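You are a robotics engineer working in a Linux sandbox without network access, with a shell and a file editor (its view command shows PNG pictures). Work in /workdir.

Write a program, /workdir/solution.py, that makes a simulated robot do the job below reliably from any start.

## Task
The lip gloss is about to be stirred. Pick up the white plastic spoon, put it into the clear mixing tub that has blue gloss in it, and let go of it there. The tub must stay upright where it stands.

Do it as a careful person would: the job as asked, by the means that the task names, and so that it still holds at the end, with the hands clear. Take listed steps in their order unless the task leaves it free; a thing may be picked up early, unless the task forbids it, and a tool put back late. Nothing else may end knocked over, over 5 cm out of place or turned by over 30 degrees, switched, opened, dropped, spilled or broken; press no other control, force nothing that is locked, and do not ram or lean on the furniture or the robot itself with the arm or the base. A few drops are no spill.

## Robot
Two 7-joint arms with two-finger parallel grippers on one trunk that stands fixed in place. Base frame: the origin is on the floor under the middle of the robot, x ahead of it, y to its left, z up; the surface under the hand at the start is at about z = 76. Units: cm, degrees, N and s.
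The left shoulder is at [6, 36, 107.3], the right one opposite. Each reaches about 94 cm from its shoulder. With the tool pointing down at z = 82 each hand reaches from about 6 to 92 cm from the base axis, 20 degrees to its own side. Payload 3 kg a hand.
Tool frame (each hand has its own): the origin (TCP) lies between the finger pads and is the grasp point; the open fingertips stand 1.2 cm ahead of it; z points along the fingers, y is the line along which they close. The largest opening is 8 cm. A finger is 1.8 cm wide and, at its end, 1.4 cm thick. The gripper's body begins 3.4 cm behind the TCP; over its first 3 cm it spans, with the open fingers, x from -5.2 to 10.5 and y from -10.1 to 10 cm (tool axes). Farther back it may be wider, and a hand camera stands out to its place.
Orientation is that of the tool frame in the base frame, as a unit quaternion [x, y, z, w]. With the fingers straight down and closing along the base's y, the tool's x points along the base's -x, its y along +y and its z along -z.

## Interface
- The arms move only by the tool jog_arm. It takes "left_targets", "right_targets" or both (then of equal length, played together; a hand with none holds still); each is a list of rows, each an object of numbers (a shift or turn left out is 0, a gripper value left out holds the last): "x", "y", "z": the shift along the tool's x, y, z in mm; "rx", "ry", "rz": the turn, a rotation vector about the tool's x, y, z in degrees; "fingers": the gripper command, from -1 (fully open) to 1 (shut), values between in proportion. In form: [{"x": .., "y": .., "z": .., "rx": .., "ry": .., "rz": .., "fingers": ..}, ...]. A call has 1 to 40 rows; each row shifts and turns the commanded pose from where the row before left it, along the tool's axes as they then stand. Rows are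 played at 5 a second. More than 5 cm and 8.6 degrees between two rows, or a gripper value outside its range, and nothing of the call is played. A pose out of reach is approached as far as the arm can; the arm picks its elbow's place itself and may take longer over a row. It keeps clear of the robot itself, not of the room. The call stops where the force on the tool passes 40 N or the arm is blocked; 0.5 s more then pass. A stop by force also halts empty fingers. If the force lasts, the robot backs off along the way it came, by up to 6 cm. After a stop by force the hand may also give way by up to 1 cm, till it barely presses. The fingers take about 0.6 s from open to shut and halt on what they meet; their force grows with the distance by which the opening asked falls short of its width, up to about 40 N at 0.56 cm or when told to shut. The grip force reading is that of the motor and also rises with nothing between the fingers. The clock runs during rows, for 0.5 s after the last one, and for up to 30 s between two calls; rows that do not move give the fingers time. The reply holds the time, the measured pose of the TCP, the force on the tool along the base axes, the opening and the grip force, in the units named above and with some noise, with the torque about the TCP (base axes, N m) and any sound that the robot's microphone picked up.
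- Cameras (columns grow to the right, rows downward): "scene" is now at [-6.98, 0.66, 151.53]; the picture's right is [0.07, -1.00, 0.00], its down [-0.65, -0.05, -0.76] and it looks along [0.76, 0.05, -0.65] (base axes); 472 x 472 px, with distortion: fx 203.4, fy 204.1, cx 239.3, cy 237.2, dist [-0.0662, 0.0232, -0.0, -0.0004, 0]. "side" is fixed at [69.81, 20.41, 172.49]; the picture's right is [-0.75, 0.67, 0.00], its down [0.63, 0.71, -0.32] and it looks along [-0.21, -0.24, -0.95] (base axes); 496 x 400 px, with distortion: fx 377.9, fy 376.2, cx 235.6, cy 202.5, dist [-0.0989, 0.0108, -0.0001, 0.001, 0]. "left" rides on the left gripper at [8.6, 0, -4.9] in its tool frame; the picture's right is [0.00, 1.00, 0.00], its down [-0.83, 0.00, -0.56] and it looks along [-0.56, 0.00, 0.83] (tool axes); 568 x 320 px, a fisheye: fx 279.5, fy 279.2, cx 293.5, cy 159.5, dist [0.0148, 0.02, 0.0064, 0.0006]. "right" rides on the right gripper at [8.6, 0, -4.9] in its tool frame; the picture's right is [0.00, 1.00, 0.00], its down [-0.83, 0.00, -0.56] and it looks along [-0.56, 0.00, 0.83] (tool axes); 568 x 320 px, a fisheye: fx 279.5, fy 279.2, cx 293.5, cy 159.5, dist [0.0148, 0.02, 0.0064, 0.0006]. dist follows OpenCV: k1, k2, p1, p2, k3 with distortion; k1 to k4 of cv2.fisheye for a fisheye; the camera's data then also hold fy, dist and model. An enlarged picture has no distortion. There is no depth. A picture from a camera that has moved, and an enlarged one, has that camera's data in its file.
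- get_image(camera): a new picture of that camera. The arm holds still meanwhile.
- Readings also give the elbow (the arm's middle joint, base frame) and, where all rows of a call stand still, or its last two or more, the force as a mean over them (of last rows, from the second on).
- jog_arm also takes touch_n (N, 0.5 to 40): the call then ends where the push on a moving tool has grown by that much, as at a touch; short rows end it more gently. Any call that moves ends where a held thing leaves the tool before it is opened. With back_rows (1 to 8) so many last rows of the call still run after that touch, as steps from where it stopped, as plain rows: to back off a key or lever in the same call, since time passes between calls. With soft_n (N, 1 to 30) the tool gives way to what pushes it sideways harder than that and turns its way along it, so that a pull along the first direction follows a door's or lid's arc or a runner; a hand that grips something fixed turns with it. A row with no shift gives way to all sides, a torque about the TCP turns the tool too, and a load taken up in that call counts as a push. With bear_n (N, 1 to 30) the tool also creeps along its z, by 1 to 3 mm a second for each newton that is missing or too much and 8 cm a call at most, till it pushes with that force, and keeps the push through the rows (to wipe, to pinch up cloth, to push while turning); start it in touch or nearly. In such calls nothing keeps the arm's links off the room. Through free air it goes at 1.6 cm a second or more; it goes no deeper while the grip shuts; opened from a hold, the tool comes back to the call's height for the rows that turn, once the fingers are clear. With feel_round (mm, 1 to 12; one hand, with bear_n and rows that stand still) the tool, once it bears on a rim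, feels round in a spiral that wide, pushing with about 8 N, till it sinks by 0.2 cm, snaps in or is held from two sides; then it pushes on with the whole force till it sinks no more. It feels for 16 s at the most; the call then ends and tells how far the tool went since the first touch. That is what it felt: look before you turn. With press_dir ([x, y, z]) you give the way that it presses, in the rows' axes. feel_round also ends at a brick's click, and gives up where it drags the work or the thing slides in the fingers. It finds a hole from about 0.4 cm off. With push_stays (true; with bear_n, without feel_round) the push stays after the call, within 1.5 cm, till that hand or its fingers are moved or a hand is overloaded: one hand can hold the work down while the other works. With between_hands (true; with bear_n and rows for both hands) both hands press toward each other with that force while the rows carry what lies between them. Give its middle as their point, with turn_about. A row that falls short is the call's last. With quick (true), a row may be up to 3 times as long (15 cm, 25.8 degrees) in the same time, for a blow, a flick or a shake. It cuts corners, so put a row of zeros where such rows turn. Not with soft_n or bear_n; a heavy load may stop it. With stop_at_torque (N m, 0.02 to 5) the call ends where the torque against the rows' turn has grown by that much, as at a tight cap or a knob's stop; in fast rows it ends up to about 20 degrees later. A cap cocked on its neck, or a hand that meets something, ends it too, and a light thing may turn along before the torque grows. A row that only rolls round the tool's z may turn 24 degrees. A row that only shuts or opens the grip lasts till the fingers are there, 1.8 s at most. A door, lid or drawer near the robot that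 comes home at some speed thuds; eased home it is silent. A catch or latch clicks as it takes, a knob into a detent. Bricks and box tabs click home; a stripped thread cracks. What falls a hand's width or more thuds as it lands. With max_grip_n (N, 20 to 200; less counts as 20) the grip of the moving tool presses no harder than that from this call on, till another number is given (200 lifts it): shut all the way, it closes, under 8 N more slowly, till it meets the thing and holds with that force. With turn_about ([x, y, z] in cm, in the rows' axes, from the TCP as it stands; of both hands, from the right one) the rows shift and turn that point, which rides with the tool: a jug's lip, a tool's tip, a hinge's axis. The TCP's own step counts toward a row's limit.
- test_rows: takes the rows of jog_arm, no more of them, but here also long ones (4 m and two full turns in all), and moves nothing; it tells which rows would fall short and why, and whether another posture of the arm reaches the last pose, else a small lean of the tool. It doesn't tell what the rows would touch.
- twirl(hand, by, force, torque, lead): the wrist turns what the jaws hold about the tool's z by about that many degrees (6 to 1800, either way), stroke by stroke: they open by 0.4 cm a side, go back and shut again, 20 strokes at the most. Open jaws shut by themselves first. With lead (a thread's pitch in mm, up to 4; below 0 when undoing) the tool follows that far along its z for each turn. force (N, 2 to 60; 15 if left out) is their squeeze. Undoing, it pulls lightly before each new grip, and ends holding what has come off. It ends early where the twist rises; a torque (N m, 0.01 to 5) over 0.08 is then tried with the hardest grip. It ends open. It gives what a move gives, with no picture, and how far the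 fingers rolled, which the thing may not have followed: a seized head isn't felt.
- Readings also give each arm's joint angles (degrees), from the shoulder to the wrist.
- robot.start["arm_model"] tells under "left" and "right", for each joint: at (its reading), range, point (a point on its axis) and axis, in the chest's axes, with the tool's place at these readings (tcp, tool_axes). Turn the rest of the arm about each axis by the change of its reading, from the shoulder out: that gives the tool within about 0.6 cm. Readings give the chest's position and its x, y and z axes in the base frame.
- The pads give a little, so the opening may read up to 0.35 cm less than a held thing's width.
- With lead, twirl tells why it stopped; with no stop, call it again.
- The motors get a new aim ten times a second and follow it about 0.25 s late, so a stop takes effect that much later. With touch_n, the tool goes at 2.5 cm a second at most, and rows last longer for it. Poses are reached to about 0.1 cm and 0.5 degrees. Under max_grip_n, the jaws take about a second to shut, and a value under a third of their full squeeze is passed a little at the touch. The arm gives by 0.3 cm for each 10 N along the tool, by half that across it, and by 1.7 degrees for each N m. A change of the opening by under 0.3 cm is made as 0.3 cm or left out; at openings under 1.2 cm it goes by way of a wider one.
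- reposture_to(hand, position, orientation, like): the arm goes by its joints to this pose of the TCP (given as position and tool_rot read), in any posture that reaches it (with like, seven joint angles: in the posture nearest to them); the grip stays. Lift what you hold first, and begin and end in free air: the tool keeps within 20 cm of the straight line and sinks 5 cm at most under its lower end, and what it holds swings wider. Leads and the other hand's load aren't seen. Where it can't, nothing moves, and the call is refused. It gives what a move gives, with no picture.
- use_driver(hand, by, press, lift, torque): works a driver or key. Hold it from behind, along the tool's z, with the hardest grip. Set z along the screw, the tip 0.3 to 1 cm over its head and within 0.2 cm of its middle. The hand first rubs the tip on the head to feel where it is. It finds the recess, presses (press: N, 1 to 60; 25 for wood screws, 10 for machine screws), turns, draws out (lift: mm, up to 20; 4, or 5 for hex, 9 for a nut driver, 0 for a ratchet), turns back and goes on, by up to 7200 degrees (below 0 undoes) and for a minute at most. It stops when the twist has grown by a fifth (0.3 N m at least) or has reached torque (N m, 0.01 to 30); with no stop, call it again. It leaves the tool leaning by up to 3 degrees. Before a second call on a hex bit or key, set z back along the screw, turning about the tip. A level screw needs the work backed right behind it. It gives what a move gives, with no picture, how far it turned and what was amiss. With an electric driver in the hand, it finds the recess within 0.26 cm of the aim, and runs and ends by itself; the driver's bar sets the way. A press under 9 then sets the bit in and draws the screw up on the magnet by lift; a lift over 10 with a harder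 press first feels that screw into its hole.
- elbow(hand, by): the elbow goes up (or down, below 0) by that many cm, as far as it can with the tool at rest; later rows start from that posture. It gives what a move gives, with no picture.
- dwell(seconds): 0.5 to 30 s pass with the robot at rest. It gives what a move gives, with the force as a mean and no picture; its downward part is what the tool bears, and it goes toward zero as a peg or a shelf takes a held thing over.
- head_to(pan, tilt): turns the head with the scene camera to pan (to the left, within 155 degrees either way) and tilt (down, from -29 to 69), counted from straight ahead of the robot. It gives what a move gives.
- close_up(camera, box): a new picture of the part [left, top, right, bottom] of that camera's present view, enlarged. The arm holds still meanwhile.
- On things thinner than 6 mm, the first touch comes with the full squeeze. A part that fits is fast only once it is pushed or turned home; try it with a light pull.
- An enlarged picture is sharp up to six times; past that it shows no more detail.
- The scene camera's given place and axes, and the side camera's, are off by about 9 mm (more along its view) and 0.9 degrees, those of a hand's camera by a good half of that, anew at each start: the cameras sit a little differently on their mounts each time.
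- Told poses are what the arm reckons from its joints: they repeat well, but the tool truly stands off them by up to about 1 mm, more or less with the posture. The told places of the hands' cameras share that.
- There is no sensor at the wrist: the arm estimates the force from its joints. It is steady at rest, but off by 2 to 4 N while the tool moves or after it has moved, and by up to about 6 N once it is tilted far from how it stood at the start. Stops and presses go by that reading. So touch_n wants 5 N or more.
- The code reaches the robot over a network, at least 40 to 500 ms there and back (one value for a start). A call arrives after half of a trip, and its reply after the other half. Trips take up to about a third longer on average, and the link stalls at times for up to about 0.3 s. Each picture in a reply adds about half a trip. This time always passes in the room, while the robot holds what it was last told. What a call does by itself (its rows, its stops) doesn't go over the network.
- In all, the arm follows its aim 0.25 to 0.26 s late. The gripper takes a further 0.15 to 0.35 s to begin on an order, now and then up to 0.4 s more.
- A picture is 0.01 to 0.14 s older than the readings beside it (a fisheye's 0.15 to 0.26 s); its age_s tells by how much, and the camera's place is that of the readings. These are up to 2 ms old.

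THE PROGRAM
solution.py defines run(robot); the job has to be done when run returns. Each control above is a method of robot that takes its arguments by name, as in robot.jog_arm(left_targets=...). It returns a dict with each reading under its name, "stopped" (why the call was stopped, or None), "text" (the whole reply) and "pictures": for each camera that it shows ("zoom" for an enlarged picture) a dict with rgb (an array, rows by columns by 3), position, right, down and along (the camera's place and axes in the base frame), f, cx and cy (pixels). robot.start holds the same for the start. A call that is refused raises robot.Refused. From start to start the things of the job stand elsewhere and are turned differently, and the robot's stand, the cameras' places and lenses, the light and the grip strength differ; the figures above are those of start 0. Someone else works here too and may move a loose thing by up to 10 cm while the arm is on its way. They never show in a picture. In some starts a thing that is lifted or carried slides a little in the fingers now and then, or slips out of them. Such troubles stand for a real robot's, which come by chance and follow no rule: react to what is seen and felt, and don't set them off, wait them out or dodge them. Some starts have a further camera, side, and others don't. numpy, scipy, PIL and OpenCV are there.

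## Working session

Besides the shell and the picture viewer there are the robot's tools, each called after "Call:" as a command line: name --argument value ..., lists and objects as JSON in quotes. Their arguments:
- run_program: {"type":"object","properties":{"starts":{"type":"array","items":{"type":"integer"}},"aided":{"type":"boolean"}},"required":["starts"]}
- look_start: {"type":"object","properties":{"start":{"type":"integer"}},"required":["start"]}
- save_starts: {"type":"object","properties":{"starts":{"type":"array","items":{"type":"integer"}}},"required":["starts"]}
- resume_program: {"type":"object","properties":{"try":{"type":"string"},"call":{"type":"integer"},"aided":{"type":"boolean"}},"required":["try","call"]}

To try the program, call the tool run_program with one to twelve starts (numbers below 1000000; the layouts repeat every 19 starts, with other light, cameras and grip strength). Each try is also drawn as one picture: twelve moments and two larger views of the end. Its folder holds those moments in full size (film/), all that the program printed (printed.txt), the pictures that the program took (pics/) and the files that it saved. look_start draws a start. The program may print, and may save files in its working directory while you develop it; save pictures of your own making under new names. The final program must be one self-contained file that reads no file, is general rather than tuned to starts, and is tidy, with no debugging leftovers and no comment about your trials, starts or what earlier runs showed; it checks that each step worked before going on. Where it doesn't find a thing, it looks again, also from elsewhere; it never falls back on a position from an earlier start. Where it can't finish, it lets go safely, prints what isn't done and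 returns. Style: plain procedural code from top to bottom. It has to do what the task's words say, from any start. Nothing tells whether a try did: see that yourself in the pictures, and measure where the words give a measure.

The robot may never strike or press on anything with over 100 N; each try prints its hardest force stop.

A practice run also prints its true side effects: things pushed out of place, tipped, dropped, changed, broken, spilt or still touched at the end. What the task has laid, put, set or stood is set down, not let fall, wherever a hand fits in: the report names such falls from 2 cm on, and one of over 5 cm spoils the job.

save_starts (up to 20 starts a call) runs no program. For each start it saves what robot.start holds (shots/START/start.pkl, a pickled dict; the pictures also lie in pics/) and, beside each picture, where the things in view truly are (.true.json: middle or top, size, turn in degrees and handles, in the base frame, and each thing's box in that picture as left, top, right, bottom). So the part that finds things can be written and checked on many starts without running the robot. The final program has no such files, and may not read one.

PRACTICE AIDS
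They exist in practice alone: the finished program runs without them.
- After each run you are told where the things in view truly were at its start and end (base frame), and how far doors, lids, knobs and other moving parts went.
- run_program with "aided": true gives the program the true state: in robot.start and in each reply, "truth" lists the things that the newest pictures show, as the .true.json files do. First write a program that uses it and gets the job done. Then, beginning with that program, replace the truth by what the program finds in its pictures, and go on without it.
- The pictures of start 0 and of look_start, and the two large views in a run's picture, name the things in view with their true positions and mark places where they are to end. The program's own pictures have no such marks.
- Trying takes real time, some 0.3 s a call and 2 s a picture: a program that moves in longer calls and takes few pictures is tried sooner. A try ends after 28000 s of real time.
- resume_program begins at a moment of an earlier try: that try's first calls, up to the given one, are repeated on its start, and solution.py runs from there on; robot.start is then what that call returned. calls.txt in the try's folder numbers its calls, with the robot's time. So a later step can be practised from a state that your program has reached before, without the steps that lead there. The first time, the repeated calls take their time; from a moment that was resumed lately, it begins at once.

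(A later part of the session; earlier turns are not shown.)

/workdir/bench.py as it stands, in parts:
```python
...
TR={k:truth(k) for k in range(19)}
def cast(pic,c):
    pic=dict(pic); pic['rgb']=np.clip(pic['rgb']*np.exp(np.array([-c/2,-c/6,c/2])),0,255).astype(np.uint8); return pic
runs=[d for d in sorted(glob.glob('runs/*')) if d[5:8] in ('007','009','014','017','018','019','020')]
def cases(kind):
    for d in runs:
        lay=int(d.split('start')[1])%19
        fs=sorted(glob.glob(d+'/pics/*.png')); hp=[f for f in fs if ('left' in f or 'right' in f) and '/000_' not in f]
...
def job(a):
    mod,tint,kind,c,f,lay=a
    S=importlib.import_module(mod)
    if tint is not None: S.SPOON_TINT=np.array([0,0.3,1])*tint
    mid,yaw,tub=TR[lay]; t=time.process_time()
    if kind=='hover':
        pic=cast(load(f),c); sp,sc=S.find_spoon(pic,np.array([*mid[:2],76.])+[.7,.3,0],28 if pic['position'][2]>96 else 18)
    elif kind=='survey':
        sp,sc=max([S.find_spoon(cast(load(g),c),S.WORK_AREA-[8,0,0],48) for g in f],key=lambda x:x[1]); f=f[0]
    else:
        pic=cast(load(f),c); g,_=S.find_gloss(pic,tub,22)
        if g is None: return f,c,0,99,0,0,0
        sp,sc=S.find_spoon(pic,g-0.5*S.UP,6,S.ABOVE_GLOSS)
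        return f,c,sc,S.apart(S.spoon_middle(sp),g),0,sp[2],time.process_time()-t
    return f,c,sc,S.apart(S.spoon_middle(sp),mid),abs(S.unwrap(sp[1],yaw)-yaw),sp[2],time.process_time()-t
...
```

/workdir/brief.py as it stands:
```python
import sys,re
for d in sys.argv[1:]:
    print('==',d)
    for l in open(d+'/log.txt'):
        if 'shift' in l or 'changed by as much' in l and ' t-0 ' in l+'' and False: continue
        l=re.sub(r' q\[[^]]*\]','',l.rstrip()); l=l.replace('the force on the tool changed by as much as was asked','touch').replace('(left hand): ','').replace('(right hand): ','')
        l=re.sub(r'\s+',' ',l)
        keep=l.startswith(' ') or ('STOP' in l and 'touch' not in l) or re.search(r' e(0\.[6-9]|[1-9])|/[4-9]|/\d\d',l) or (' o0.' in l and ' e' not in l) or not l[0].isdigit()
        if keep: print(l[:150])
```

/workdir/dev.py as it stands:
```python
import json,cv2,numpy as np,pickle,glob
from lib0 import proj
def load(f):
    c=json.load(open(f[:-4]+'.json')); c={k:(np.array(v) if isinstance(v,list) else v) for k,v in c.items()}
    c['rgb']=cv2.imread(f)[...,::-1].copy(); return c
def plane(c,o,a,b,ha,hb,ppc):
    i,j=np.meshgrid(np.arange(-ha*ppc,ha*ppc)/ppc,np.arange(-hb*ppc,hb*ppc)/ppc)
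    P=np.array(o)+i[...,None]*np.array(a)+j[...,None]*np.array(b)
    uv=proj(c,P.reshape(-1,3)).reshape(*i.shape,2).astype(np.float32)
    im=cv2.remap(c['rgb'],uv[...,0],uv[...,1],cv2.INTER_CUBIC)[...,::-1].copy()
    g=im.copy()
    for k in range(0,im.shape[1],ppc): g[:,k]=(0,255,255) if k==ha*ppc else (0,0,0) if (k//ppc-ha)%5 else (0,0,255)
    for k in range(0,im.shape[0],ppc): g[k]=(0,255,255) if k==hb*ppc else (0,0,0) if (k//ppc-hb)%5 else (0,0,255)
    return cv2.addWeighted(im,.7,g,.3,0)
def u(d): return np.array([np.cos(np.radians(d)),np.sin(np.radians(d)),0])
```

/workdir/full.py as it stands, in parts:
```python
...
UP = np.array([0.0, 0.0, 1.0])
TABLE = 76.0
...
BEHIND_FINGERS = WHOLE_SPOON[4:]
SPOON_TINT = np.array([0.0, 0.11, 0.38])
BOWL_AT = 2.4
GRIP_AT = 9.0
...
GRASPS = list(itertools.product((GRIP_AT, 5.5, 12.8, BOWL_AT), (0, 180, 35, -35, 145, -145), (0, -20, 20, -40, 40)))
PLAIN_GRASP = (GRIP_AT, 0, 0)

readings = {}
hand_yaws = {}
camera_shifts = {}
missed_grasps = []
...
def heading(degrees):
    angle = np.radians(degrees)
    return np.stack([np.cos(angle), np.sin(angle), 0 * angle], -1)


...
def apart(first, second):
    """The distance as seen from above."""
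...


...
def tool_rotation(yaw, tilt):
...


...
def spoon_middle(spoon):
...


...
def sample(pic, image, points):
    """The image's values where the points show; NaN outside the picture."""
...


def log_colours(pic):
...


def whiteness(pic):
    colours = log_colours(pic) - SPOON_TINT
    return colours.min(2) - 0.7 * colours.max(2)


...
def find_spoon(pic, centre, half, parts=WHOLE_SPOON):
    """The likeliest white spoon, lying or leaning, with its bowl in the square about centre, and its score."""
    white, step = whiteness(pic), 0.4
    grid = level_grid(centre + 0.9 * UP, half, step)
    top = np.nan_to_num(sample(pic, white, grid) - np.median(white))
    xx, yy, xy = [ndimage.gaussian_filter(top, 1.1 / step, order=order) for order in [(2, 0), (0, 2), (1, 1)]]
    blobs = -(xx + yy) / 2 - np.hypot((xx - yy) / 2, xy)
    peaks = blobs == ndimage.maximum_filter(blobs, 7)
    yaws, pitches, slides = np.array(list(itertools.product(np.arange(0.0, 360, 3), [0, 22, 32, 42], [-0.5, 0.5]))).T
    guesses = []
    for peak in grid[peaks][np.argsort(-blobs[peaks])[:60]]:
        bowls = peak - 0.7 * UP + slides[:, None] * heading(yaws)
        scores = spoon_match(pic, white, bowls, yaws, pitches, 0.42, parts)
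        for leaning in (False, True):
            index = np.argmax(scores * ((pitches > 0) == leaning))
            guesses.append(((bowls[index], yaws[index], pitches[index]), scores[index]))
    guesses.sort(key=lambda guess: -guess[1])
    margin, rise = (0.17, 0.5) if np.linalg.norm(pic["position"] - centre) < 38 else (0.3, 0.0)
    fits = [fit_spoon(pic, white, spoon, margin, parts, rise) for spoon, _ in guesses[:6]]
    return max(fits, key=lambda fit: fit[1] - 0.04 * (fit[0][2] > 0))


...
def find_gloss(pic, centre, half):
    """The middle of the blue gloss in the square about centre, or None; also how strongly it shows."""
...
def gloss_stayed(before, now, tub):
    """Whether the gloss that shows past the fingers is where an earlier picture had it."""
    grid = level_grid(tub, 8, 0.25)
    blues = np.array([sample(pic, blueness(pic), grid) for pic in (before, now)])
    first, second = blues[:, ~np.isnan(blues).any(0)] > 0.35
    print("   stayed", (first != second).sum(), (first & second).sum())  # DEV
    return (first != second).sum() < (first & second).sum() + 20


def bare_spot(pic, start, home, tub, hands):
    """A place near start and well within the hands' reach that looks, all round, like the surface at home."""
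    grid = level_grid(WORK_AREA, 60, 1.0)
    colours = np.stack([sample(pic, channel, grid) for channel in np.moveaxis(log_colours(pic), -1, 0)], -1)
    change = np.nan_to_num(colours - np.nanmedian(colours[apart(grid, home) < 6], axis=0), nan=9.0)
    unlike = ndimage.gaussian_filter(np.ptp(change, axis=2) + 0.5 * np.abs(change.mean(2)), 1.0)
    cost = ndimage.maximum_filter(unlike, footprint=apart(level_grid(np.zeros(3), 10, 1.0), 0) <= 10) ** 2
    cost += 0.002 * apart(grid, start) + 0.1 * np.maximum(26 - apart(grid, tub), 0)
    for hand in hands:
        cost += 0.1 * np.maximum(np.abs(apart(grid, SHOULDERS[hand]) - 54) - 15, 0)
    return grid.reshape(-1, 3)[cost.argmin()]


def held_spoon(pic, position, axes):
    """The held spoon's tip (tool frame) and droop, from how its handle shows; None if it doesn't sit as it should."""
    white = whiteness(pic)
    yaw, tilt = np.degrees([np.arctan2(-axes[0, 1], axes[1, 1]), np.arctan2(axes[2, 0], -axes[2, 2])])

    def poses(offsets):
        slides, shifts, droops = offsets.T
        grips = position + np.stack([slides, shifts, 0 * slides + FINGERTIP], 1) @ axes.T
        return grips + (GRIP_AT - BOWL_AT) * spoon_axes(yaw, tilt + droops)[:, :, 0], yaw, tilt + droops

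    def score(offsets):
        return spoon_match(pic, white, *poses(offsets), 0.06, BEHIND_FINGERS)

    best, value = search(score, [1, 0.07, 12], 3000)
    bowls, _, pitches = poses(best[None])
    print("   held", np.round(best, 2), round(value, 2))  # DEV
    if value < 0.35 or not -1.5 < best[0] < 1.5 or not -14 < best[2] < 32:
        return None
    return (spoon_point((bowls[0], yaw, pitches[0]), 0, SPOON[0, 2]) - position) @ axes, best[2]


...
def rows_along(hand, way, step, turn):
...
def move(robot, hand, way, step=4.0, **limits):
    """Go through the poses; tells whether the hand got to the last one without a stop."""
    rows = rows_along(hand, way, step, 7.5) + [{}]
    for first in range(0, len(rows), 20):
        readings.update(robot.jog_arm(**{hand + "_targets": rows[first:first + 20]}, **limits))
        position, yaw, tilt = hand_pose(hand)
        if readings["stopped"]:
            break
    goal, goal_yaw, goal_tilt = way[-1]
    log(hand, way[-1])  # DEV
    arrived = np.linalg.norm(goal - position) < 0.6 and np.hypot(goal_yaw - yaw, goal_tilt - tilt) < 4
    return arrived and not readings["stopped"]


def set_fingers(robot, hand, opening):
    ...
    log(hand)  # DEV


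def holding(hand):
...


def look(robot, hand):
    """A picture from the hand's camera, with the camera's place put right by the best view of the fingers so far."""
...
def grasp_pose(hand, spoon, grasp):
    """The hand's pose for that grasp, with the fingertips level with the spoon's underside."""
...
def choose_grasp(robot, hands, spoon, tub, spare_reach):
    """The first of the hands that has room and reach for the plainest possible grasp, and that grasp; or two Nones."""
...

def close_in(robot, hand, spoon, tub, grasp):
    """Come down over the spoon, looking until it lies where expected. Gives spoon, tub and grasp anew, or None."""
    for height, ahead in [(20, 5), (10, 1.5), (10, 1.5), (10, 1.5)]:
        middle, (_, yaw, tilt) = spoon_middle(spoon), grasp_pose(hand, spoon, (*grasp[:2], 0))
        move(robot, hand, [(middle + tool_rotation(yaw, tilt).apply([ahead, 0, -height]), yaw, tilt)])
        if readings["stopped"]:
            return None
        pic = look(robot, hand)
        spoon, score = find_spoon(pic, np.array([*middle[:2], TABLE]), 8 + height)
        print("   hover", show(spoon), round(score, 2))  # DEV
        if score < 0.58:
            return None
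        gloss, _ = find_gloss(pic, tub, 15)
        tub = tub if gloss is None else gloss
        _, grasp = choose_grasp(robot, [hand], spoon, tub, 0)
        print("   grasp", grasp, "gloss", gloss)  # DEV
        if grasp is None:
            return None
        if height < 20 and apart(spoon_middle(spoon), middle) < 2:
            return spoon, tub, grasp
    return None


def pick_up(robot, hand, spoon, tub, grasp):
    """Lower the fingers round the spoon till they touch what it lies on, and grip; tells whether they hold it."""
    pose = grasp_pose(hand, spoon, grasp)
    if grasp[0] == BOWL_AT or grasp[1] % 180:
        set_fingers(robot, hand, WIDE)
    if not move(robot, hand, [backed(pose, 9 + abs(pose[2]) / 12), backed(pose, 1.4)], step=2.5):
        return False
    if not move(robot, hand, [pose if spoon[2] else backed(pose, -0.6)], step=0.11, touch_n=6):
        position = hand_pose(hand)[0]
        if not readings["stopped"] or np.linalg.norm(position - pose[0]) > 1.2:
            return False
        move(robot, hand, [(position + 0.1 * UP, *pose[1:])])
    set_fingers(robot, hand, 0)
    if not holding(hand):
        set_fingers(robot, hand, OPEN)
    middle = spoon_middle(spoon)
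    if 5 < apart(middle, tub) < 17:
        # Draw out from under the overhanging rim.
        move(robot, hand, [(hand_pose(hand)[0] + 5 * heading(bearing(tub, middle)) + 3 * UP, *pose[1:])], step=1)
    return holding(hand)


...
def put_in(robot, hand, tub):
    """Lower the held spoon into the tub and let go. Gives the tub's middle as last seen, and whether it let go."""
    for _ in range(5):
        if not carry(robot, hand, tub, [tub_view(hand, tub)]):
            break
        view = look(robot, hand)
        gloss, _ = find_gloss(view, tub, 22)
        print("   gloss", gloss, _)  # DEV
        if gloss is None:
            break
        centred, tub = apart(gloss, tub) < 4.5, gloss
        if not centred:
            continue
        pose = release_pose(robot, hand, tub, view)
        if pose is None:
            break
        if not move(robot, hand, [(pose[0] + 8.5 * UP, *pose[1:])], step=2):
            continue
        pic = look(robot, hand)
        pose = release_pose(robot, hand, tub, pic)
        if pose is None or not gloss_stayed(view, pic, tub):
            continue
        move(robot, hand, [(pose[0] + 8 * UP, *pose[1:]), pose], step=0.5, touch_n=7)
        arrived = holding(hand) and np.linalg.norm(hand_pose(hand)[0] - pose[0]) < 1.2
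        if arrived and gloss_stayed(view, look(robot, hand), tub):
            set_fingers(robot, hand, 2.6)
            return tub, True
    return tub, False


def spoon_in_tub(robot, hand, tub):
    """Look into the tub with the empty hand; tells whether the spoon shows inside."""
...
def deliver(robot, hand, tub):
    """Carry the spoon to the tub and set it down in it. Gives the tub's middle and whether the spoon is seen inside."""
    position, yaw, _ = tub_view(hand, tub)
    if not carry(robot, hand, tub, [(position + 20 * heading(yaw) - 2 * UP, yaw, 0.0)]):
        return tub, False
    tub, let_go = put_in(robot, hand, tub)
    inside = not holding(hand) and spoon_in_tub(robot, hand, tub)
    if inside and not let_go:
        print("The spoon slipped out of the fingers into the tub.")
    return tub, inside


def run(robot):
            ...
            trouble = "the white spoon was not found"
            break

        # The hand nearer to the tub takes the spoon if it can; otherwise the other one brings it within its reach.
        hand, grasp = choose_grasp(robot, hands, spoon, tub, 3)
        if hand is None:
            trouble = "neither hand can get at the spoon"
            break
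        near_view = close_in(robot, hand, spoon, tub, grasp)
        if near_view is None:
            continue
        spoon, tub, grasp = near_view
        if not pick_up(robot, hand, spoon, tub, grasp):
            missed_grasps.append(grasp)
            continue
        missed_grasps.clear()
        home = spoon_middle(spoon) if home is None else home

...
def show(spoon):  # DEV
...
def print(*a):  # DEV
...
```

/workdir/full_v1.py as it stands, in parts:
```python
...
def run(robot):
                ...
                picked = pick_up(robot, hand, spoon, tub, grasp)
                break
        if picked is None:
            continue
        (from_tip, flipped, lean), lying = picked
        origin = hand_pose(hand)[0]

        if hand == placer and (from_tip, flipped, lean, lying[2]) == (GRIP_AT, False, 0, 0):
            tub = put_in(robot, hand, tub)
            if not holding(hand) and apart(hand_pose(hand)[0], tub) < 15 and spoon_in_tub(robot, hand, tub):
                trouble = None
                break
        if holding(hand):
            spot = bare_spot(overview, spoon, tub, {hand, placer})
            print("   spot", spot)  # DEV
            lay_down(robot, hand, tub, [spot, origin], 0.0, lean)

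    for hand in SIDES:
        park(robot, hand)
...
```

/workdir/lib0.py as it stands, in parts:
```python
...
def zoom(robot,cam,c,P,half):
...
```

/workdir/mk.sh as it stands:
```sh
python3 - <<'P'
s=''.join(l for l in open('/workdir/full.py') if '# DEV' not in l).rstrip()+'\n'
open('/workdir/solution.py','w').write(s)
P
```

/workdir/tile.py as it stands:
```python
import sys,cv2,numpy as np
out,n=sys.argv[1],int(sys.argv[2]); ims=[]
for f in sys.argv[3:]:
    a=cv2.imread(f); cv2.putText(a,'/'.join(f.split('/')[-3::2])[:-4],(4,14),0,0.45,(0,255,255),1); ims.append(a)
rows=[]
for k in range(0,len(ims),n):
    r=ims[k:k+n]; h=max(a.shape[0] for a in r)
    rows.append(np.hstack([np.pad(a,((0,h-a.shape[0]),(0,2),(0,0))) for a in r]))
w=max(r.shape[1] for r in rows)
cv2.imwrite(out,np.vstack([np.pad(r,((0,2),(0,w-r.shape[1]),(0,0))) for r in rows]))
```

```bash
cd /workdir && python3 - <<'E'
s=open('full.py').read()
def rep(a,b):
    global s
    assert s.count(a)==1,a
    s=s.replace(a,b)
rep('''def whiteness(pic):
    colours = log_colours(pic) - SPOON_TINT
''','''def colours_at(pic, points):
    return np.stack([sample(pic, channel, points) for channel in np.moveaxis(log_colours(pic), -1, 0)], -1)


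def whiteness(pic, tint):
    """High where the picture is bright and has that tint."""
    colours = log_colours(pic) - tint
''')
rep('white, step = whiteness(pic), 0.4','white, step = whiteness(pic, WHITE_TINT), 0.4')
rep('''SPOON_TINT = np.array([0.0, 0.11, 0.38])
''','''# The bluest that white plastic looks (log red, green, blue); under a warmer cast it still stands out from wood.
WHITE_TINT = np.array([0.0, 0.11, 0.38])
''')
rep('''    colours = np.stack([sample(pic, channel, grid) for channel in np.moveaxis(log_colours(pic), -1, 0)], -1)
''','''    colours = colours_at(pic, grid)
''')
rep('''    white = whiteness(pic)
    yaw, tilt = np.degrees(''','''    handle = np.array(list(itertools.product(np.linspace(1.5, 3.5, 5), (-0.25, 0, 0.25), [1.0])))
    white = whiteness(pic, np.median(colours_at(pic, position + handle @ axes.T), axis=0))
    yaw, tilt = np.degrees(''')
rep('''    first, second = blues[:, ~np.isnan(blues).any(0)] > 0.35
''','''    first, second = blues[:, ~np.isnan(blues).any(0)] > np.nanpercentile(blues[0], [30, 90]) @ [0.35, 0.65]
''')
open('full.py','w').write(s)
s=open('bench.py').read()
s=s.replace('S.SPOON_TINT=','S.WHITE_TINT=')
s=s.replace('''def cast(pic,c):
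''','''def cast(pic,c):
    if isinstance(c,tuple):
        gain,blur,noise=c; pic=dict(pic); im=pic['rgb'].astype(np.float32)*gain
        if blur: im=cv2.GaussianBlur(im,(0,0),blur)
        pic['rgb']=np.clip(im+np.random.default_rng(1).normal(0,noise,im.shape),0,255).astype(np.uint8); return pic
''')
open('bench.py','w').write(s)
E
sh mk.sh; timeout 570 python3 bench.py solution hover "[None]" "[0,(0.45,0,3),(1.45,0,0),(1,1.3,0),(1,0,8)]"; timeout 300 python3 bench.py solution tub "[None]" "[0,(0.45,0,3),(1.45,0,0),(1,1.3,0),(1,0,8)]"
```

```text
hover tint None cast 0 n 78 bad 0 score [0.66 0.78 0.87] t 0.63
hover tint None cast (0.45, 0, 3) n 78 bad 0 score [0.62 0.75 0.85] t 0.67
hover tint None cast (1.45, 0, 0) n 78 bad 2 score [0.49 0.69 0.86] t 0.69
      009_start12/pics/014_left.png [0.49 0.35 0.3  0.  ]
      017_start2001/pics/014_left.png [0.58 0.3  0.68 0.  ]
hover tint None cast (1, 1.3, 0) n 78 bad 0 score [0.62 0.7  0.8 ] t 0.68
hover tint None cast (1, 0, 8) n 78 bad 0 score [0.63 0.78 0.86] t 0.68
tub tint None cast 0 n 39 bad 0 score [0.78 0.83 0.88] t 0.44
tub tint None cast (0.45, 0, 3) n 39 bad 0 score [0.76 0.81 0.86] t 0.46
tub tint None cast (1.45, 0, 0) n 39 bad 0 score [0.71 0.78 0.88] t 0.45
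tub tint None cast (1, 1.3, 0) n 39 bad 0 score [0.74 0.8  0.85] t 0.46
tub tint None cast (1, 0, 8) n 39 bad 0 score [0.77 0.8  0.88] t 0.43
```

```bash
cd /workdir && timeout 570 python3 bench.py solution survey "[None]" "[(0.45,0,3),(1.45,0,0),(1,1.3,0),(1,0,8)]"; python3 - <<'E'
import glob,cv2,numpy as np
for cam in ('left','scene'):
    M=[];N=[];B=[]
    for f in glob.glob(f'/workdir/shots/*/pics/000_{cam}.png'):
        g=cv2.imread(f,0).astype(np.float32); M.append(np.percentile(g,[50,99])); N.append(np.median(np.abs(cv2.Laplacian(g,cv2.CV_32F)))/4.47/0.675)
    print(cam,np.percentile(M,[0,10,50,90,100],axis=0).T.round(),np.percentile(N,[0,10,50,90,100]).round(1))
E
```

```text
survey tint None cast (0.45, 0, 3) n 39 bad 0 score [0.86 0.87 0.91] t 2.58
survey tint None cast (1.45, 0, 0) n 39 bad 1 score [0.6  0.79 0.9 ] t 2.46
      017_start2001/pics/007_scene.png [0.6  1.56 1.44 0.  ]
survey tint None cast (1, 1.3, 0) n 39 bad 0 score [0.75 0.77 0.84] t 2.55
survey tint None cast (1, 0, 8) n 39 bad 0 score [0.86 0.88 0.92] t 2.48
left [[ 67.  77.  96. 115. 152.]
 [124. 136. 159. 185. 229.]] [0.7 0.7 1.  1.7 2. ]
scene [[ 82.  93. 105. 124. 144.]
 [179. 195. 223. 253. 255.]] [0.7 0.9 1.  1.7 2. ]
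```

```bash
cd /workdir && python3 - <<'E'
s=open('full.py').read()
def rep(a,b):
    global s
    assert s.count(a)==1,a
    s=s.replace(a,b)
rep('''    yaws, pitches, slides = np.array(list(itertools.product(np.arange(0.0, 360, 3), [0, 22, 32, 42], [-0.5, 0.5]))).T
''','''    yaws, pitches, sides = np.array(list(itertools.product(range(0, 360, 3), [0.0, 22, 32, 42], range(0, 360, 60)))).T
''')
rep('''        bowls = peak - 0.7 * UP + slides[:, None] * heading(yaws)
''','''        bowls = peak - 0.7 * UP + 0.45 * heading(yaws + sides)
''')
open('cand1.py','w').write(''.join(l for l in s.splitlines(True) if '# DEV' not in l))
s=s.replace('range(0, 360, 60)','range(0, 360, 90)')
open('cand2.py','w').write(''.join(l for l in s.splitlines(True) if '# DEV' not in l))
E
timeout 280 python3 bench.py cand1 hover "[0.18]" "[0,0.15]"; timeout 280 python3 bench.py cand2 hover "[0.18]" "[0,0.15]"
```

```text
hover tint 0.18 cast 0 n 78 bad 0 score [0.69 0.73 0.85] t 1.8
hover tint 0.18 cast 0.15 n 78 bad 12 score [0.13 0.27 0.71] t 1.86
      009_start12/pics/017_left.png [ 0.33 12.23 19.22 27.7 ]
      014_start1003/pics/015_right.png [ 0.35 14.18 21.02 39.89]
      014_start1003/pics/018_right.png [0.39 0.66 0.25 0.  ]
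      014_start1004/pics/015_left.png [  0.19  24.19 108.17   0.  ]
hover tint 0.18 cast 0 n 78 bad 0 score [0.69 0.73 0.85] t 1.28
hover tint 0.18 cast 0.15 n 78 bad 12 score [0.12 0.24 0.71] t 1.19
      009_start12/pics/017_left.png [ 0.33 12.23 19.23 27.68]
      014_start1003/pics/015_right.png [ 0.35 14.16 20.98 39.83]
      014_start1003/pics/018_right.png [ 0.24  6.9  14.29 29.24]
      014_start1004/pics/015_left.png [  0.18  29.16 152.14   0.  ]
```

```bash
cd /workdir && python3 - <<'E'
s=open('full.py').read()
def rep(a,b):
    global s
    assert s.count(a)==1,a
    s=s.replace(a,b)
rep('''    yaws, pitches, slides = np.array(list(itertools.product(np.arange(0.0, 360, 3), [0, 22, 32, 42], [-0.5, 0.5]))).T
''','''    yaws, pitches, sides = np.array(list(itertools.product(range(0, 360, 3), [0.0, 22, 32, 42], range(0, 360, 90)))).T
''')
rep('''        bowls = peak - 0.7 * UP + slides[:, None] * heading(yaws)
''','''        bowls = peak - 0.7 * UP + 0.45 * heading(yaws + sides)
''')
a=s.index('def close_in('); b=s.index('def pick_up(')
s=s[:a]+'''def sight(robot, hand, spoon, tub, grasp, places, tolerance):
    """Look from the places till the spoon shows about where expected. Gives spoon, tub and grasp anew, or None."""
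    for height, behind in places:
        middle, (_, yaw, tilt) = spoon_middle(spoon), grasp_pose(hand, spoon, (*grasp[:2], 0))
        move(robot, hand, [(middle + tool_rotation(yaw, tilt).apply([behind, 0, -height]), yaw, tilt)])
        if readings["stopped"]:
            return None
        pic = look(robot, hand)
        found, score = find_spoon(pic, np.array([*middle[:2], TABLE]), 8 + height)
        print("   hover", show(found), round(score, 2))  # DEV
        if score < 0.58:
            continue
        gloss, _ = find_gloss(pic, tub, 15)
        spoon, tub = found, tub if gloss is None else gloss
        _, grasp = choose_grasp(robot, [hand], spoon, tub, 0)
        print("   grasp", grasp, "gloss", gloss)  # DEV
        if grasp is None:
            return None
        if apart(spoon_middle(spoon), middle) < tolerance:
            return spoon, tub, grasp
    return None


'''+s[b:]
rep('''        near_view = close_in(robot, hand, spoon, tub, grasp)
''','''        far_view = sight(robot, hand, spoon, tub, grasp, HIGH_LOOKS, 20)
        near_view = far_view and sight(robot, hand, *far_view, LOW_LOOKS, 2)
''')
rep('''PLAIN_GRASP = (GRIP_AT, 0, 0)
''','''PLAIN_GRASP = (GRIP_AT, 0, 0)
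# Where the hand goes to look at the spoon: (height over its middle, shift toward the hand's camera).
HIGH_LOOKS = [(20, 5), (17, 2)]
LOW_LOOKS = [(10, 1.5), (10, 2.5), (12, 4), (10, 1.5)]
''')
open('full.py','w').write(s)
E
sh mk.sh; awk 'length>120' solution.py; timeout 250 python3 bench.py solution hover "[None]" "[0]";  timeout 100 python3 bench.py solution tub "[None]" "[0]"; timeout 200 python3 bench.py solution survey "[None]" "[0]"
```

```text
hover tint None cast 0 n 78 bad 0 score [0.69 0.78 0.87] t 1.18
tub tint None cast 0 n 39 bad 0 score [0.78 0.83 0.88] t 0.49
survey tint None cast 0 n 39 bad 0 score [0.87 0.88 0.92] t 3.73
```

```bash
cd /workdir && python3 - <<'E'
s=open('full.py').read()
def rep(a,b):
    global s
    assert s.count(a)==1,a
    s=s.replace(a,b)
rep('''    rows = rows_along(hand, way, step, 7.5) + [{}]
''','''    rows, held = rows_along(hand, way, step, 7.5) + [{}], holding(hand)
''')
rep('''    goal, goal_yaw, goal_tilt = way[-1]
''','''    if held and not holding(hand):
        print("The spoon slipped out of the fingers.")
    goal, goal_yaw, goal_tilt = way[-1]
''')
rep('''    """Lower the held spoon into the tub and let go. Gives the tub's middle as last seen, and whether it let go."""''',
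'''    """Lower the held spoon into the tub and let go, if it gets there. Gives the tub's middle as last seen."""''')
rep('''            set_fingers(robot, hand, 2.6)
            return tub, True
    return tub, False
''','''            set_fingers(robot, hand, 2.6)
            break
    return tub
''')
rep('''    tub, let_go = put_in(robot, hand, tub)
    inside = not holding(hand) and spoon_in_tub(robot, hand, tub)
    if inside and not let_go:
        print("The spoon slipped out of the fingers into the tub.")
    return tub, inside
''','''    tub = put_in(robot, hand, tub)
    return tub, not holding(hand) and spoon_in_tub(robot, hand, tub)
''')
open('full.py','w').write(s)
E
cat > exp_stale.py <<'E'


_survey, _sight, _rng, _n = survey, sight, np.random.default_rng(), []


def _off(d):
    return d * heading(_rng.uniform(0, 360))


def survey(robot):
    tub, spoon, overview = _survey(robot)
    if not _n:
        _n.append(1)
        spoon = (spoon[0] + _off(10), spoon[1] + _rng.uniform(-40, 40), spoon[2])
        print("   STALE survey", show(spoon))
    return tub, spoon, overview


def sight(robot, hand, spoon, tub, grasp, places, tolerance):
    r = _sight(robot, hand, spoon, tub, grasp, places, tolerance)
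    if r is None:
        return r
    spoon, tub, grasp = r
    if tolerance > 5 and len(_n) == 1:
        _n.append(1)
        spoon = (spoon[0] + _off(9), spoon[1] + _rng.uniform(-30, 30), spoon[2])
        print("   STALE spoon", show(spoon))
    if tolerance < 5:
        tub = tub + _off(10)
        print("   STALE tub", tub)
    return spoon, tub, grasp
E
cat full.py exp_stale.py > solution.py; python3 -c "import solution"
```

```text
(no output)
```

Call:
run_program --starts '[2001,2005,2009,2011,2012,2013]' --aided true

```text
start 2001: the program ran to its end; ended at 168 s after 89 calls; force stops 0; side effects: none; picture: runs/020_start2001/film.png
truly, at the start (base frame, cm): plastic spoon middle [57.9, 21.6, 76.2], turned 98.0 degrees; mixing tub middle [81.0, 25.0, 79.9], turned -76.0 degrees; kitchen scale tare button middle [72.4, 60.5, 77.9], slid to -0.0 (shut 0.0, open 0.2)
truly, at the end (base frame, cm): plastic spoon middle [83.2, 24.7, 80.3], turned 171.0 degrees; mixing tub middle [81.0, 25.0, 79.9], turned -76.0 degrees; alcohol spray trigger middle [71.9, -63.5, 94.0], turned to -0.0 degrees (shut 0.0, open 20.0)
truly, parts that move: kitchen scale tare button slides from 0 (shut) to 2 (open) mm: -0 at the start, -0 to -0 on the way, -0 at the end; alcohol spray trigger turns from 0 (shut) to 20 (open) degrees: -0 at the start, -0 to -0 on the way, -0 at the end; blue pouch zip turns from 0 (shut) to 70 (open) degrees: -0 at the start, -0 to -0 on the way, -0 at the end; red pouch zip turns from 0 (shut) to 70 (open) degrees: -0 at the start, -0 to -0 on the way, -0 at the end
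The spoon slipped out of the fingers.
The spoon slipped out of the fingers.
Done: the spoon is in the tub.

start 2005: the program ran to its end; ended at 107 s after 58 calls; force stops 0; side effects: none; picture: runs/020_start2005/film.png
truly, at the start (base frame, cm): plastic spoon middle [63.6, -9.1, 76.2], turned -118.0 degrees; mixing tub middle [81.0, 10.0, 79.9], turned -76.0 degrees; pigment pouch middle [76.1, -33.1, 76.3], turned -86.0 degrees; kitchen scale tare button middle [72.4, 45.5, 77.9], slid to -0.0 (shut 0.0, open 0.2); red pouch zip middle [80.2, -32.8, 76.3], turned to -0.0 degrees (shut 0.0, open 70.0); pigment pouch middle [75.8, -43.8, 76.3], turned -93.0 degrees; purple pouch zip middle [80.0, -44.0, 76.3], turned to -0.0 degrees (shut 0.0, open 70.0); blue pouch zip middle [81.7, -0.9, 76.8], turned to -0.0 degrees (shut 0.0, open 70.0); work towel middle [87.8, 5.0, 76.3], its own corners [[68.8, 35.1, 76.3], [68.8, -24.9, 76.3], [106.9, -25.0, 76.3], [106.8, 35.0, 76.3]], 100% lying open; pigment pouch middle [78.9, -4.0, 76.8], turned -42.0 degrees; kitchen scale middle [81.0, 51.0, 76.9], turned -90.0 degrees; filler lever middle [98.9, -45.1, 97.9], turned to -0.0 degrees (shut 0.0, open 50.0)
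truly, at the end (base frame, cm): plastic spoon middle [83.3, 9.2, 80.4], turned 161.0 degrees; mixing tub middle [81.0, 10.0, 79.9], turned -76.0 degrees
truly, parts that move: kitchen scale tare button slides from 0 (shut) to 2 (open) mm: -0 at the start, -0 to -0 on the way, -0 at the end; red pouch zip turns from 0 (shut) to 70 (open) degrees: -0 at the start, -0 to -0 on the way, -0 at the end; purple pouch zip turns from 0 (shut) to 70 (open) degrees: -0 at the start, -0 to -0 on the way, -0 at the end; blue pouch zip turns from 0 (shut) to 70 (open) degrees: -0 at the start, -0 to -0 on the way, -0 at the end; filler lever turns from 0 (shut) to 50 (open) degrees: -0 at the start, -0 to -0 on the way, -0 at the end
Done: the spoon is in the tub.

start 2009: the program ran to its end; ended at 113 s after 69 calls; force stops 0; side effects: none; picture: runs/020_start2009/film.png
truly, at the start (base frame, cm): plastic spoon middle [63.3, -35.6, 76.2], turned 82.0 degrees; mixing tub middle [86.0, 10.0, 79.9], turned -76.0 degrees; kitchen scale tare button middle [77.4, 45.5, 77.9], slid to -0.0 (shut 0.0, open 0.2)
truly, at the end (base frame, cm): plastic spoon middle [89.1, 8.9, 80.6], turned 162.0 degrees; mixing tub middle [86.0, 10.0, 79.9], turned -76.0 degrees
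truly, parts that move: kitchen scale tare button slides from 0 (shut) to 2 (open) mm: -0 at the start, -0 to -0 on the way, -0 at the end; purple pouch zip turns from 0 (shut) to 70 (open) degrees: -0 at the start, -0 to -0 on the way, -0 at the end; red pouch zip turns from 0 (shut) to 70 (open) degrees: -0 at the start, -0 to -0 on the way, -0 at the end; alcohol spray trigger turns from 0 (shut) to 20 (open) degrees: -0 at the start, -0 to -0 on the way, -0 at the end; filler lever turns from 0 (shut) to 50 (open) degrees: -0 at the start, -0 to -0 on the way, -0 at the end; mixer whisk turns from 0 (shut) to 360 (open) degrees: 0 at the start, 0 to 0 on the way, 0 at the end; blue pouch zip turns from 0 (shut) to 70 (open) degrees: -0 at the start, -0 to -0 on the way, -0 at the end
Done: the spoon is in the tub.

start 2011: the program ran to its end; ended at 117 s after 70 calls; force stops 0; side effects: none; picture: runs/020_start2011/film.png
truly, at the start (base frame, cm): plastic spoon middle [53.6, -15.8, 76.2], turned 120.0 degrees; mixing tub middle [76.0, 10.0, 79.9], turned -76.0 degrees; pigment pouch middle [71.1, -33.1, 76.3], turned -86.0 degrees; red pouch zip middle [75.2, -32.8, 76.3], turned to -0.0 degrees (shut 0.0, open 70.0); kitchen scale tare button middle [67.4, 45.5, 77.9], slid to -0.0 (shut 0.0, open 0.2); pigment pouch middle [70.8, -43.8, 76.3], turned -93.0 degrees; pigment pouch middle [73.9, -4.0, 76.8], turned -42.0 degrees; purple pouch zip middle [75.0, -44.0, 76.3], turned to -0.0 degrees (shut 0.0, open 70.0); kitchen scale middle [76.0, 51.0, 76.9], turned -90.0 degrees; blue pouch zip middle [76.7, -0.9, 76.8], turned to -0.0 degrees (shut 0.0, open 70.0)
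truly, at the end (base frame, cm): plastic spoon middle [78.4, 9.1, 80.4], turned 160.0 degrees; mixing tub middle [76.0, 10.0, 79.9], turned -76.0 degrees
truly, parts that move: red pouch zip turns from 0 (shut) to 70 (open) degrees: -0 at the start, -0 to -0 on the way, -0 at the end; kitchen scale tare button slides from 0 (shut) to 2 (open) mm: -0 at the start, -0 to -0 on the way, -0 at the end; purple pouch zip turns from 0 (shut) to 70 (open) degrees: -0 at the start, -0 to -0 on the way, -0 at the end; blue pouch zip turns from 0 (shut) to 70 (open) degrees: -0 at the start, -0 to -0 on the way, -0 at the end; filler lever turns from 0 (shut) to 50 (open) degrees: -0 at the start, -0 to -0 on the way, -0 at the end
Done: the spoon is in the tub.

start 2012: the program ran to its end; ended at 227 s after 111 calls; force stops 0; side effects: none; picture: runs/020_start2012/film.png
truly, at the start (base frame, cm): plastic spoon middle [53.6, 7.6, 76.2], turned -95.0 degrees; mixing tub middle [76.0, 25.0, 79.9], turned -76.0 degrees; filler lever middle [93.9, -30.1, 97.9], turned to -0.0 degrees (shut 0.0, open 50.0); kitchen scale tare button middle [67.4, 60.5, 77.9], slid to -0.0 (shut 0.0, open 0.2); pigment pouch middle [71.1, -18.1, 76.3], turned -86.0 degrees; red pouch zip middle [75.2, -17.8, 76.3], turned to -0.0 degrees (shut 0.0, open 70.0); pigment pouch middle [70.8, -28.8, 76.3], turned -93.0 degrees; blue pouch zip middle [76.7, 14.1, 76.8], turned to -0.0 degrees (shut 0.0, open 70.0); purple pouch zip middle [75.0, -29.0, 76.3], turned to -0.0 degrees (shut 0.0, open 70.0); pigment pouch middle [73.9, 11.0, 76.8], turned -42.0 degrees; work towel middle [82.8, 20.0, 76.3], its own corners [[63.8, 50.1, 76.3], [63.8, -9.9, 76.3], [101.9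, -10.0, 76.3], [101.8, 50.0, 76.3]], 100% lying open
truly, at the end (base frame, cm): plastic spoon middle [78.5, 24.7, 80.4], turned 171.0 degrees; mixing tub middle [76.0, 25.0, 79.9], turned -76.0 degrees; alcohol spray trigger middle [66.9, -63.5, 94.0], turned to -0.0 degrees (shut 0.0, open 20.0)
truly, parts that move: filler lever turns from 0 (shut) to 50 (open) degrees: -0 at the start, -0 to -0 on the way, -0 at the end; kitchen scale tare button slides from 0 (shut) to 2 (open) mm: -0 at the start, -0 to -0 on the way, -0 at the end; red pouch zip turns from 0 (shut) to 70 (open) degrees: -0 at the start, -0 to -0 on the way, -0 at the end; blue pouch zip turns from 0 (shut) to 70 (open) degrees: -0 at the start, -0 to -0 on the way, -0 at the end; purple pouch zip turns from 0 (shut) to 70 (open) degrees: -0 at the start, -0 to -0 on the way, -0 at the end; alcohol spray trigger turns from 0 (shut) to 20 (open) degrees: -0 at the start, -0 to -0 on the way, -0 at the end
The spoon slipped out of the fingers.
Done: the spoon is in the tub.

start 2013: the program ran to its end; ended at 258 s after 156 calls; force stops 0; side effects: none; picture: runs/020_start2013/film.png
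truly, at the start (base frame, cm): plastic spoon middle [51.5, -39.6, 76.2], turned -154.0 degrees; mixing tub middle [81.0, 5.0, 79.9], turned -76.0 degrees
truly, at the end (base frame, cm): plastic spoon middle [83.2, 4.3, 80.8], turned 157.0 degrees; mixing tub middle [81.0, 5.0, 79.9], turned -76.0 degrees
truly, parts that move: red pouch zip turns from 0 (shut) to 70 (open) degrees: -0 at the start, -0 to -0 on the way, -0 at the end; purple pouch zip turns from 0 (shut) to 70 (open) degrees: -0 at the start, -0 to -0 on the way, -0 at the end; blue pouch zip turns from 0 (shut) to 70 (open) degrees: -0 at the start, -0 to -0 on the way, -0 at the end; alcohol spray trigger turns from 0 (shut) to 20 (open) degrees: -0 at the start, -0 to -0 on the way, -0 at the end; filler lever turns from 0 (shut) to 50 (open) degrees: -0 at the start, -0 to -0 on the way, -0 at the end; kitchen scale tare button slides from 0 (shut) to 2 (open) mm: -0 at the start, -0 to -0 on the way, -0 at the end
The spoon slipped out of the fingers.
The spoon slipped out of the fingers.
Done: the spoon is in the tub.
```

```bash
cd /workdir && sh mk.sh; python3 brief.py runs/020_start2012 runs/020_start2013 runs/020_start2005 | sed -E 's/([0-9]\.[0-9]{2})[0-9]+/\1/g; s/ \|\[[^|]*79\.9\] -7[67] 0$//' | cut -c1-130
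```

```text
== runs/020_start2012
 survey mid [54.36 8.22 76.2 ] yaw 263.9 pitch 0 0.91 tub [77.11 25.64 77.4 ]
 STALE survey mid [62.9 12.43 76.2 ] yaw 270.5 pitch 0
 hover mid [53.57 7.65 76.26] yaw 265.2 pitch 0 0.76
 grasp (9.0, 0, 0) gloss [75.87 24.67 77.4 ]
 STALE spoon mid [56.37 15.33 76.26] yaw 285.3 pitch 0
 hover mid [53.53 8.91 77.94] yaw 267.0 pitch 28 0.39
 hover mid [68.25 18.65 80.74] yaw 339.2 pitch 41 0.36
 hover mid [53.32 8.62 77.96] yaw 267.3 pitch 28 0.43
 hover mid [53.8 10.13 77.12] yaw 267.5 pitch 17 0.38
 survey mid [54.36 8.23 76.2 ] yaw 263.9 pitch 0 0.91 tub [77.10 25.61 77.4 ]
 hover mid [53.45 7.64 76.25] yaw 265.0 pitch 0 0.84
 grasp (9.0, 0, 0) gloss None
 hover mid [53.5 7.59 76.09] yaw 264.7 pitch 0 0.89
 grasp (9.0, 0, 0) gloss None
 STALE tub [86.48 22.13 77.4 ]
71.4 l [53.8 9.5 77.3] y-95 t0 o3.16 g0 e0.6/0 F-1 STOP row 17 touch |[53.6, 7.6, 76.2] -95 4
74.9 l [53.8 9.5 77.4] y-95 t0 o0.73 g34 |[53.5, 7.6, 76.3] -95 5
 gloss None 0.0
 spot [54. 27. 76.]
101.0 l [54. 27. 77.3] y0 t0 o0.73 g34 e0.8/0 F2 STOP row 15 touch |[55.7, 27.0, 76.2] 1 6
 survey mid [56.61 27.66 76.2 ] yaw 0.1 pitch 0 0.92 tub [77.14 25.63 77.4 ]
 hover mid [55.74 26.72 76.39] yaw 0.3 pitch 0 0.89
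 grasp (9.0, 0, 0) gloss [76.41 24.75 77.4 ]
 hover mid [55.75 26.83 76.17] yaw -0.1 pitch 0 0.93
 grasp (9.0, 0, 0) gloss [76.03 25.37 77.4 ]
 STALE tub [66.53 28.48 77.4 ]
141.5 l [53.8 26.8 77.4] y-0 t-0 o0.7 g34 |[55.6, 26.7, 76.3] 0 9
The spoon slipped out of the fingers.
147.8 l [46.7 28.2 91. ] y-74 t-0 o0.0 g24 e4.7/113 F-0 STOP row 14 the held thing left the tool |[45.2, 29.7, 76.3] -64 9
 survey mid [46.24 30.35 76.2 ] yaw 294.2 pitch 0 0.91 tub [77.13 25.62 77.4 ]
 hover mid [45.06 29.65 76.32] yaw 295.7 pitch 0 0.83
 grasp (9.0, 0, 0) gloss [75.69 24.96 77.4 ]
 hover mid [45.15 29.67 76.18] yaw 295.6 pitch 0 0.89
 grasp (9.0, 0, 0) gloss [75.40 25.08 77.4 ]
 STALE tub [65.63 22.97 77.4 ]
183.6 l [44.4 31.4 77.4] y-64 t-0 o0.73 g34 |[45.1, 29.6, 76.3] -64 7
 gloss [76.05 25.30 77.4 ] 0.21
 gloss [75.99 25.18 77.4 ] 0.18
 held [ 0.16 -0.03 2.62] 0.86
 held [ 0.15 -0.09 4.73] 0.78
 stayed 11 178
 stayed 20 94
 in tub [76.09 25.17 77.4 ] mid [78.72 24.86 81.07] yaw 171.0 pitch 41 0.86
Done: the spoon is in the tub.
== runs/020_start2013
 survey mid [ 52.48 -38.37 76.2 ] yaw 205.3 pitch 0 0.74 tub [82.44 6.30 77.4 ]
 STALE survey mid [ 51.07 -27.26 76.2 ] yaw 221.9 pitch 0
 hover mid [ 51.27 -39.08 76.17] yaw 206.0 pitch 0 0.65
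 grasp (9.0, 0, 0) gloss None
 STALE spoon mid [ 47.49 -47.45 76.17] yaw 202.5 pitch 0
 hover mid [ 51.7 -39.55 76.3 ] yaw 205.7 pitch 0 0.32
 hover mid [ 51.23 -39.48 75.74] yaw 206.1 pitch 0 0.34
 hover mid [ 51.16 -39.5 75.71] yaw 205.9 pitch 0 0.52
 hover mid [ 51.64 -39.51 76.22] yaw 205.6 pitch 0 0.31
 survey mid [ 52.45 -38.38 76.2 ] yaw 205.2 pitch 0 0.74 tub [82.44 6.28 77.4 ]
 hover mid [ 52.31 -38.78 77.5 ] yaw 205.7 pitch 0 0.69
 grasp (9.0, 0, 0) gloss None
 hover mid [ 51.49 -39.34 76.15] yaw 205.6 pitch 0 0.75
 grasp (9.0, 0, 0) gloss None
 STALE tub [88.18 -1.90 77.4 ]
79.4 r [ 53.2 -38.4 77.4] y206 t-0 o0.76 g22 |[51.4, -39.3, 76.4] -154 9
 spot [ 52. -15. 76.]
The spoon slipped out of the fingers.
82.9 r [ 52.6 -28. 82.1] y113 t-0 o0.0 g15 e13.2/113 F1 STOP row 15 the held thing left the tool |[51.1, -29.6, 76.6] 124 176
 survey mid [ 76.25 -31.93 78.85] yaw 343.5 pitch 34 0.53 tub [82.43 6.28 77.4 ]
 survey mid [ 74.64 -12.49 79.15] yaw 347.9 pitch 39 0.48 tub [82.43 6.28 77.4 ]
 survey mid [ 76.87 -32.7 79.01] yaw 343.5 pitch 37 0.55 tub [82.43 6.28 77.4 ]
 survey mid [ 51.68 -30.35 76.2 ] yaw 124.0 pitch 0 0.73 tub [82.43 6.28 77.4 ]
 hover mid [ 51.82 -30.11 76.8 ] yaw 123.3 pitch 0 0.81
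 grasp (9.0, 0, 0) gloss [81.36 5.39 77.4 ]
 hover mid [ 51.52 -29.84 76.13] yaw 123.4 pitch 0 0.87
 grasp (9.0, 0, 0) gloss None
 STALE tub [72.41 0.93 77.4 ]
126.8 r [ 52.6 -31.4 77.3] y123 t0 o3.19 g0 e0.6/0 F1 STOP row 17 touch |[51.1, -29.6, 76.6] 124 176
129.4 r [ 52.6 -31.4 77.4] y124 t-0 o0.8 g22 |[51.2, -29.6, 76.6] 124 176
 spot [ 51. -14. 76.]
The spoon slipped out of the fingers.
131.8 r [ 52.1 -25.3 81.7] y81 t-0 o0.0 g18 e11.6/81 F1 STOP row 8 the held thing left the tool |[52.1, -25.8, 76.6] 93 176
 survey mid [ 52.88 -24.67 76.2 ] yaw 96.4 pitch 0 0.56 tub [82.45 6.28 77.4 ]
 survey mid [ 74.68 -12.45 79.17] yaw 348.2 pitch 39 0.48 tub [82.45 6.28 77.4 ]
 survey mid [ 52.29 -24.88 77.3 ] yaw 85.4 pitch 14 0.58 tub [82.45 6.28 77.4 ]
 survey mid [ 52.66 -26.51 76.2 ] yaw 93.7 pitch 0 0.75 tub [82.45 6.28 77.4 ]
 hover mid [ 52.46 -26.34 76.67] yaw 92.7 pitch 0 0.81
 grasp (9.0, 0, 0) gloss [81.17 5.09 77.4 ]
 hover mid [ 52.29 -26.03 76.13] yaw 93.0 pitch 0 0.88
 grasp (9.0, 0, 0) gloss [80.93 4.34 77.4 ]
 STALE tub [71.17 2.15 77.4 ]
174.5 r [ 52.4 -27.9 77.3] y93 t0 o3.19 g0 e0.6/0 F1 STOP row 17 touch |[52.1, -25.8, 76.6] 93 176
177.4 r [ 52.4 -27.9 77.4] y93 t0 o0.8 g22 |[52.3, -25.8, 76.6] 93 177
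 spot [ 51. -16. 76.]
187.7 r [ 51. -16. 77.3] y-0 t-0 o0.8 g22 e0.8/0 F3 STOP row 16 touch |[53.3, -16.1, 76.6] 0 178
 survey mid [ 54.15 -15. 76.2 ] yaw 0.4 pitch 0 0.65 tub [82.47 6.27 77.4 ]
 hover mid [ 52.99 -16.26 76.56] yaw -0.2 pitch 0 0.84
 grasp (9.0, 0, 0) gloss [80.27 5.35 77.4 ]
 hover mid [ 53.37 -16.29 75.7 ] yaw 358.7 pitch 0 0.9
 grasp (9.0, 0, 0) gloss [79.91 4.26 77.4 ]
 STALE tub [69.92 4.57 77.4 ]
219.8 l [ 51.5 -16.2 77.3] y-1 t0 o3.15 g0 e1.0/0 F1 STOP row 14 touch |[53.3, -16.1, 76.6] 0 175
222.6 l [ 51.5 -16.2 77.3] y-1 t-0 o0.76 g22 |[53.3, -16.2, 76.6] -1 174
 gloss [80.79 5.40 77.4 ] 0.23
 gloss [80.69 5.19 77.4 ] 0.15
 held [ 0.06 0.12 -0.19] 0.89
 held [0.45 0.09 3.16] 0.83
 stayed 11 132
 stayed 38 109
 in tub [80.72 5.15 77.4 ] mid [83.65 4.24 79.65] yaw 157.6 pitch 36 0.85
Done: the spoon is in the tub.
== runs/020_start2005
 survey mid [ 64.42 -10.05 76.2 ] yaw 240.0 pitch 0 0.89 tub [82.56 8.82 77.4 ]
 STALE survey mid [ 56.27 -10.43 76.2 ] yaw 209.1 pitch 0
 hover mid [63.54 -9.32 75.7 ] yaw 242.2 pitch 0 0.52
 hover mid [63.58 -9.26 75.71] yaw 242.3 pitch 0 0.31
 survey mid [ 64.42 -10.05 76.2 ] yaw 240.0 pitch 0 0.88 tub [82.60 8.82 77.4 ]
 hover mid [63.74 -8.99 75.98] yaw 242.3 pitch 0 0.76
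 grasp (9.0, 0, 0) gloss None
 STALE spoon mid [70.92 -6.01 75.98] yaw 261.1 pitch 0
 hover mid [63.6 -9.24 75.79] yaw 242.2 pitch 0 0.75
 grasp (9.0, 0, 0) gloss None
 hover mid [63.64 -9.1 75.96] yaw 242.2 pitch 0 0.86
 grasp (9.0, 0, 0) gloss None
 STALE tub [76.37 0.99 77.4 ]
65.6 l [64.6 -7.4 77.3] y-118 t-0 o3.21 g0 e0.7/0 F1 STOP row 16 touch |[63.6, -9.1, 76.2] -118 4
69.0 l [64.5 -7.4 77.4] y-118 t0 o0.77 g23 |[63.6, -9.1, 76.3] -118 4
 gloss [81.01 9.82 77.4 ] 0.21
 gloss [80.97 9.88 77.4 ] 0.15
 held [ 0.28 -0.03 4.44] 0.91
 held [0.51 0.15 3.4 ] 0.81
 stayed 22 160
 stayed 12 75
 in tub [80.97 9.83 77.4 ] mid [83.85 8.9 79.42] yaw 160.8 pitch 37 0.85
Done: the spoon is in the tub.
```

```bash
cd /workdir && P=runs/020_start2013/pics; ls $P | grep png | tr '\n' ' '; python3 - <<'E'
import glob
fs=sorted(glob.glob('/workdir/runs/020_start2013/pics/*zoom.png'))
import subprocess
subprocess.run(['python3','tile.py','v/b3.png','2',fs[0],fs[1],fs[6],fs[15]],cwd='/workdir')
E
```

```text
000_left.png 000_right.png 000_scene.png 000_side.png 007_scene.png 008_zoom.png 009_zoom.png 010_zoom.png 017_right.png 020_right.png 023_right.png 025_right.png 027_right.png 037_scene.png 038_zoom.png 039_zoom.png 040_zoom.png 045_right.png 049_right.png 064_scene.png 065_zoom.png 066_zoom.png 067_zoom.png 070_scene.png 071_zoom.png 072_zoom.png 073_zoom.png 076_scene.png 077_zoom.png 078_zoom.png 079_zoom.png 080_side.png 085_right.png 088_right.png 103_scene.png 104_zoom.png 105_zoom.png 106_zoom.png 108_scene.png 109_zoom.png 110_zoom.png 111_zoom.png 113_scene.png 114_zoom.png 115_zoom.png 116_zoom.png 117_side.png 122_right.png 125_right.png 144_scene.png 145_zoom.png 146_zoom.png 147_zoom.png 150_left.png 154_left.png 164_left.png 167_left.png 170_left.png 173_left.png 177_left.png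 
```

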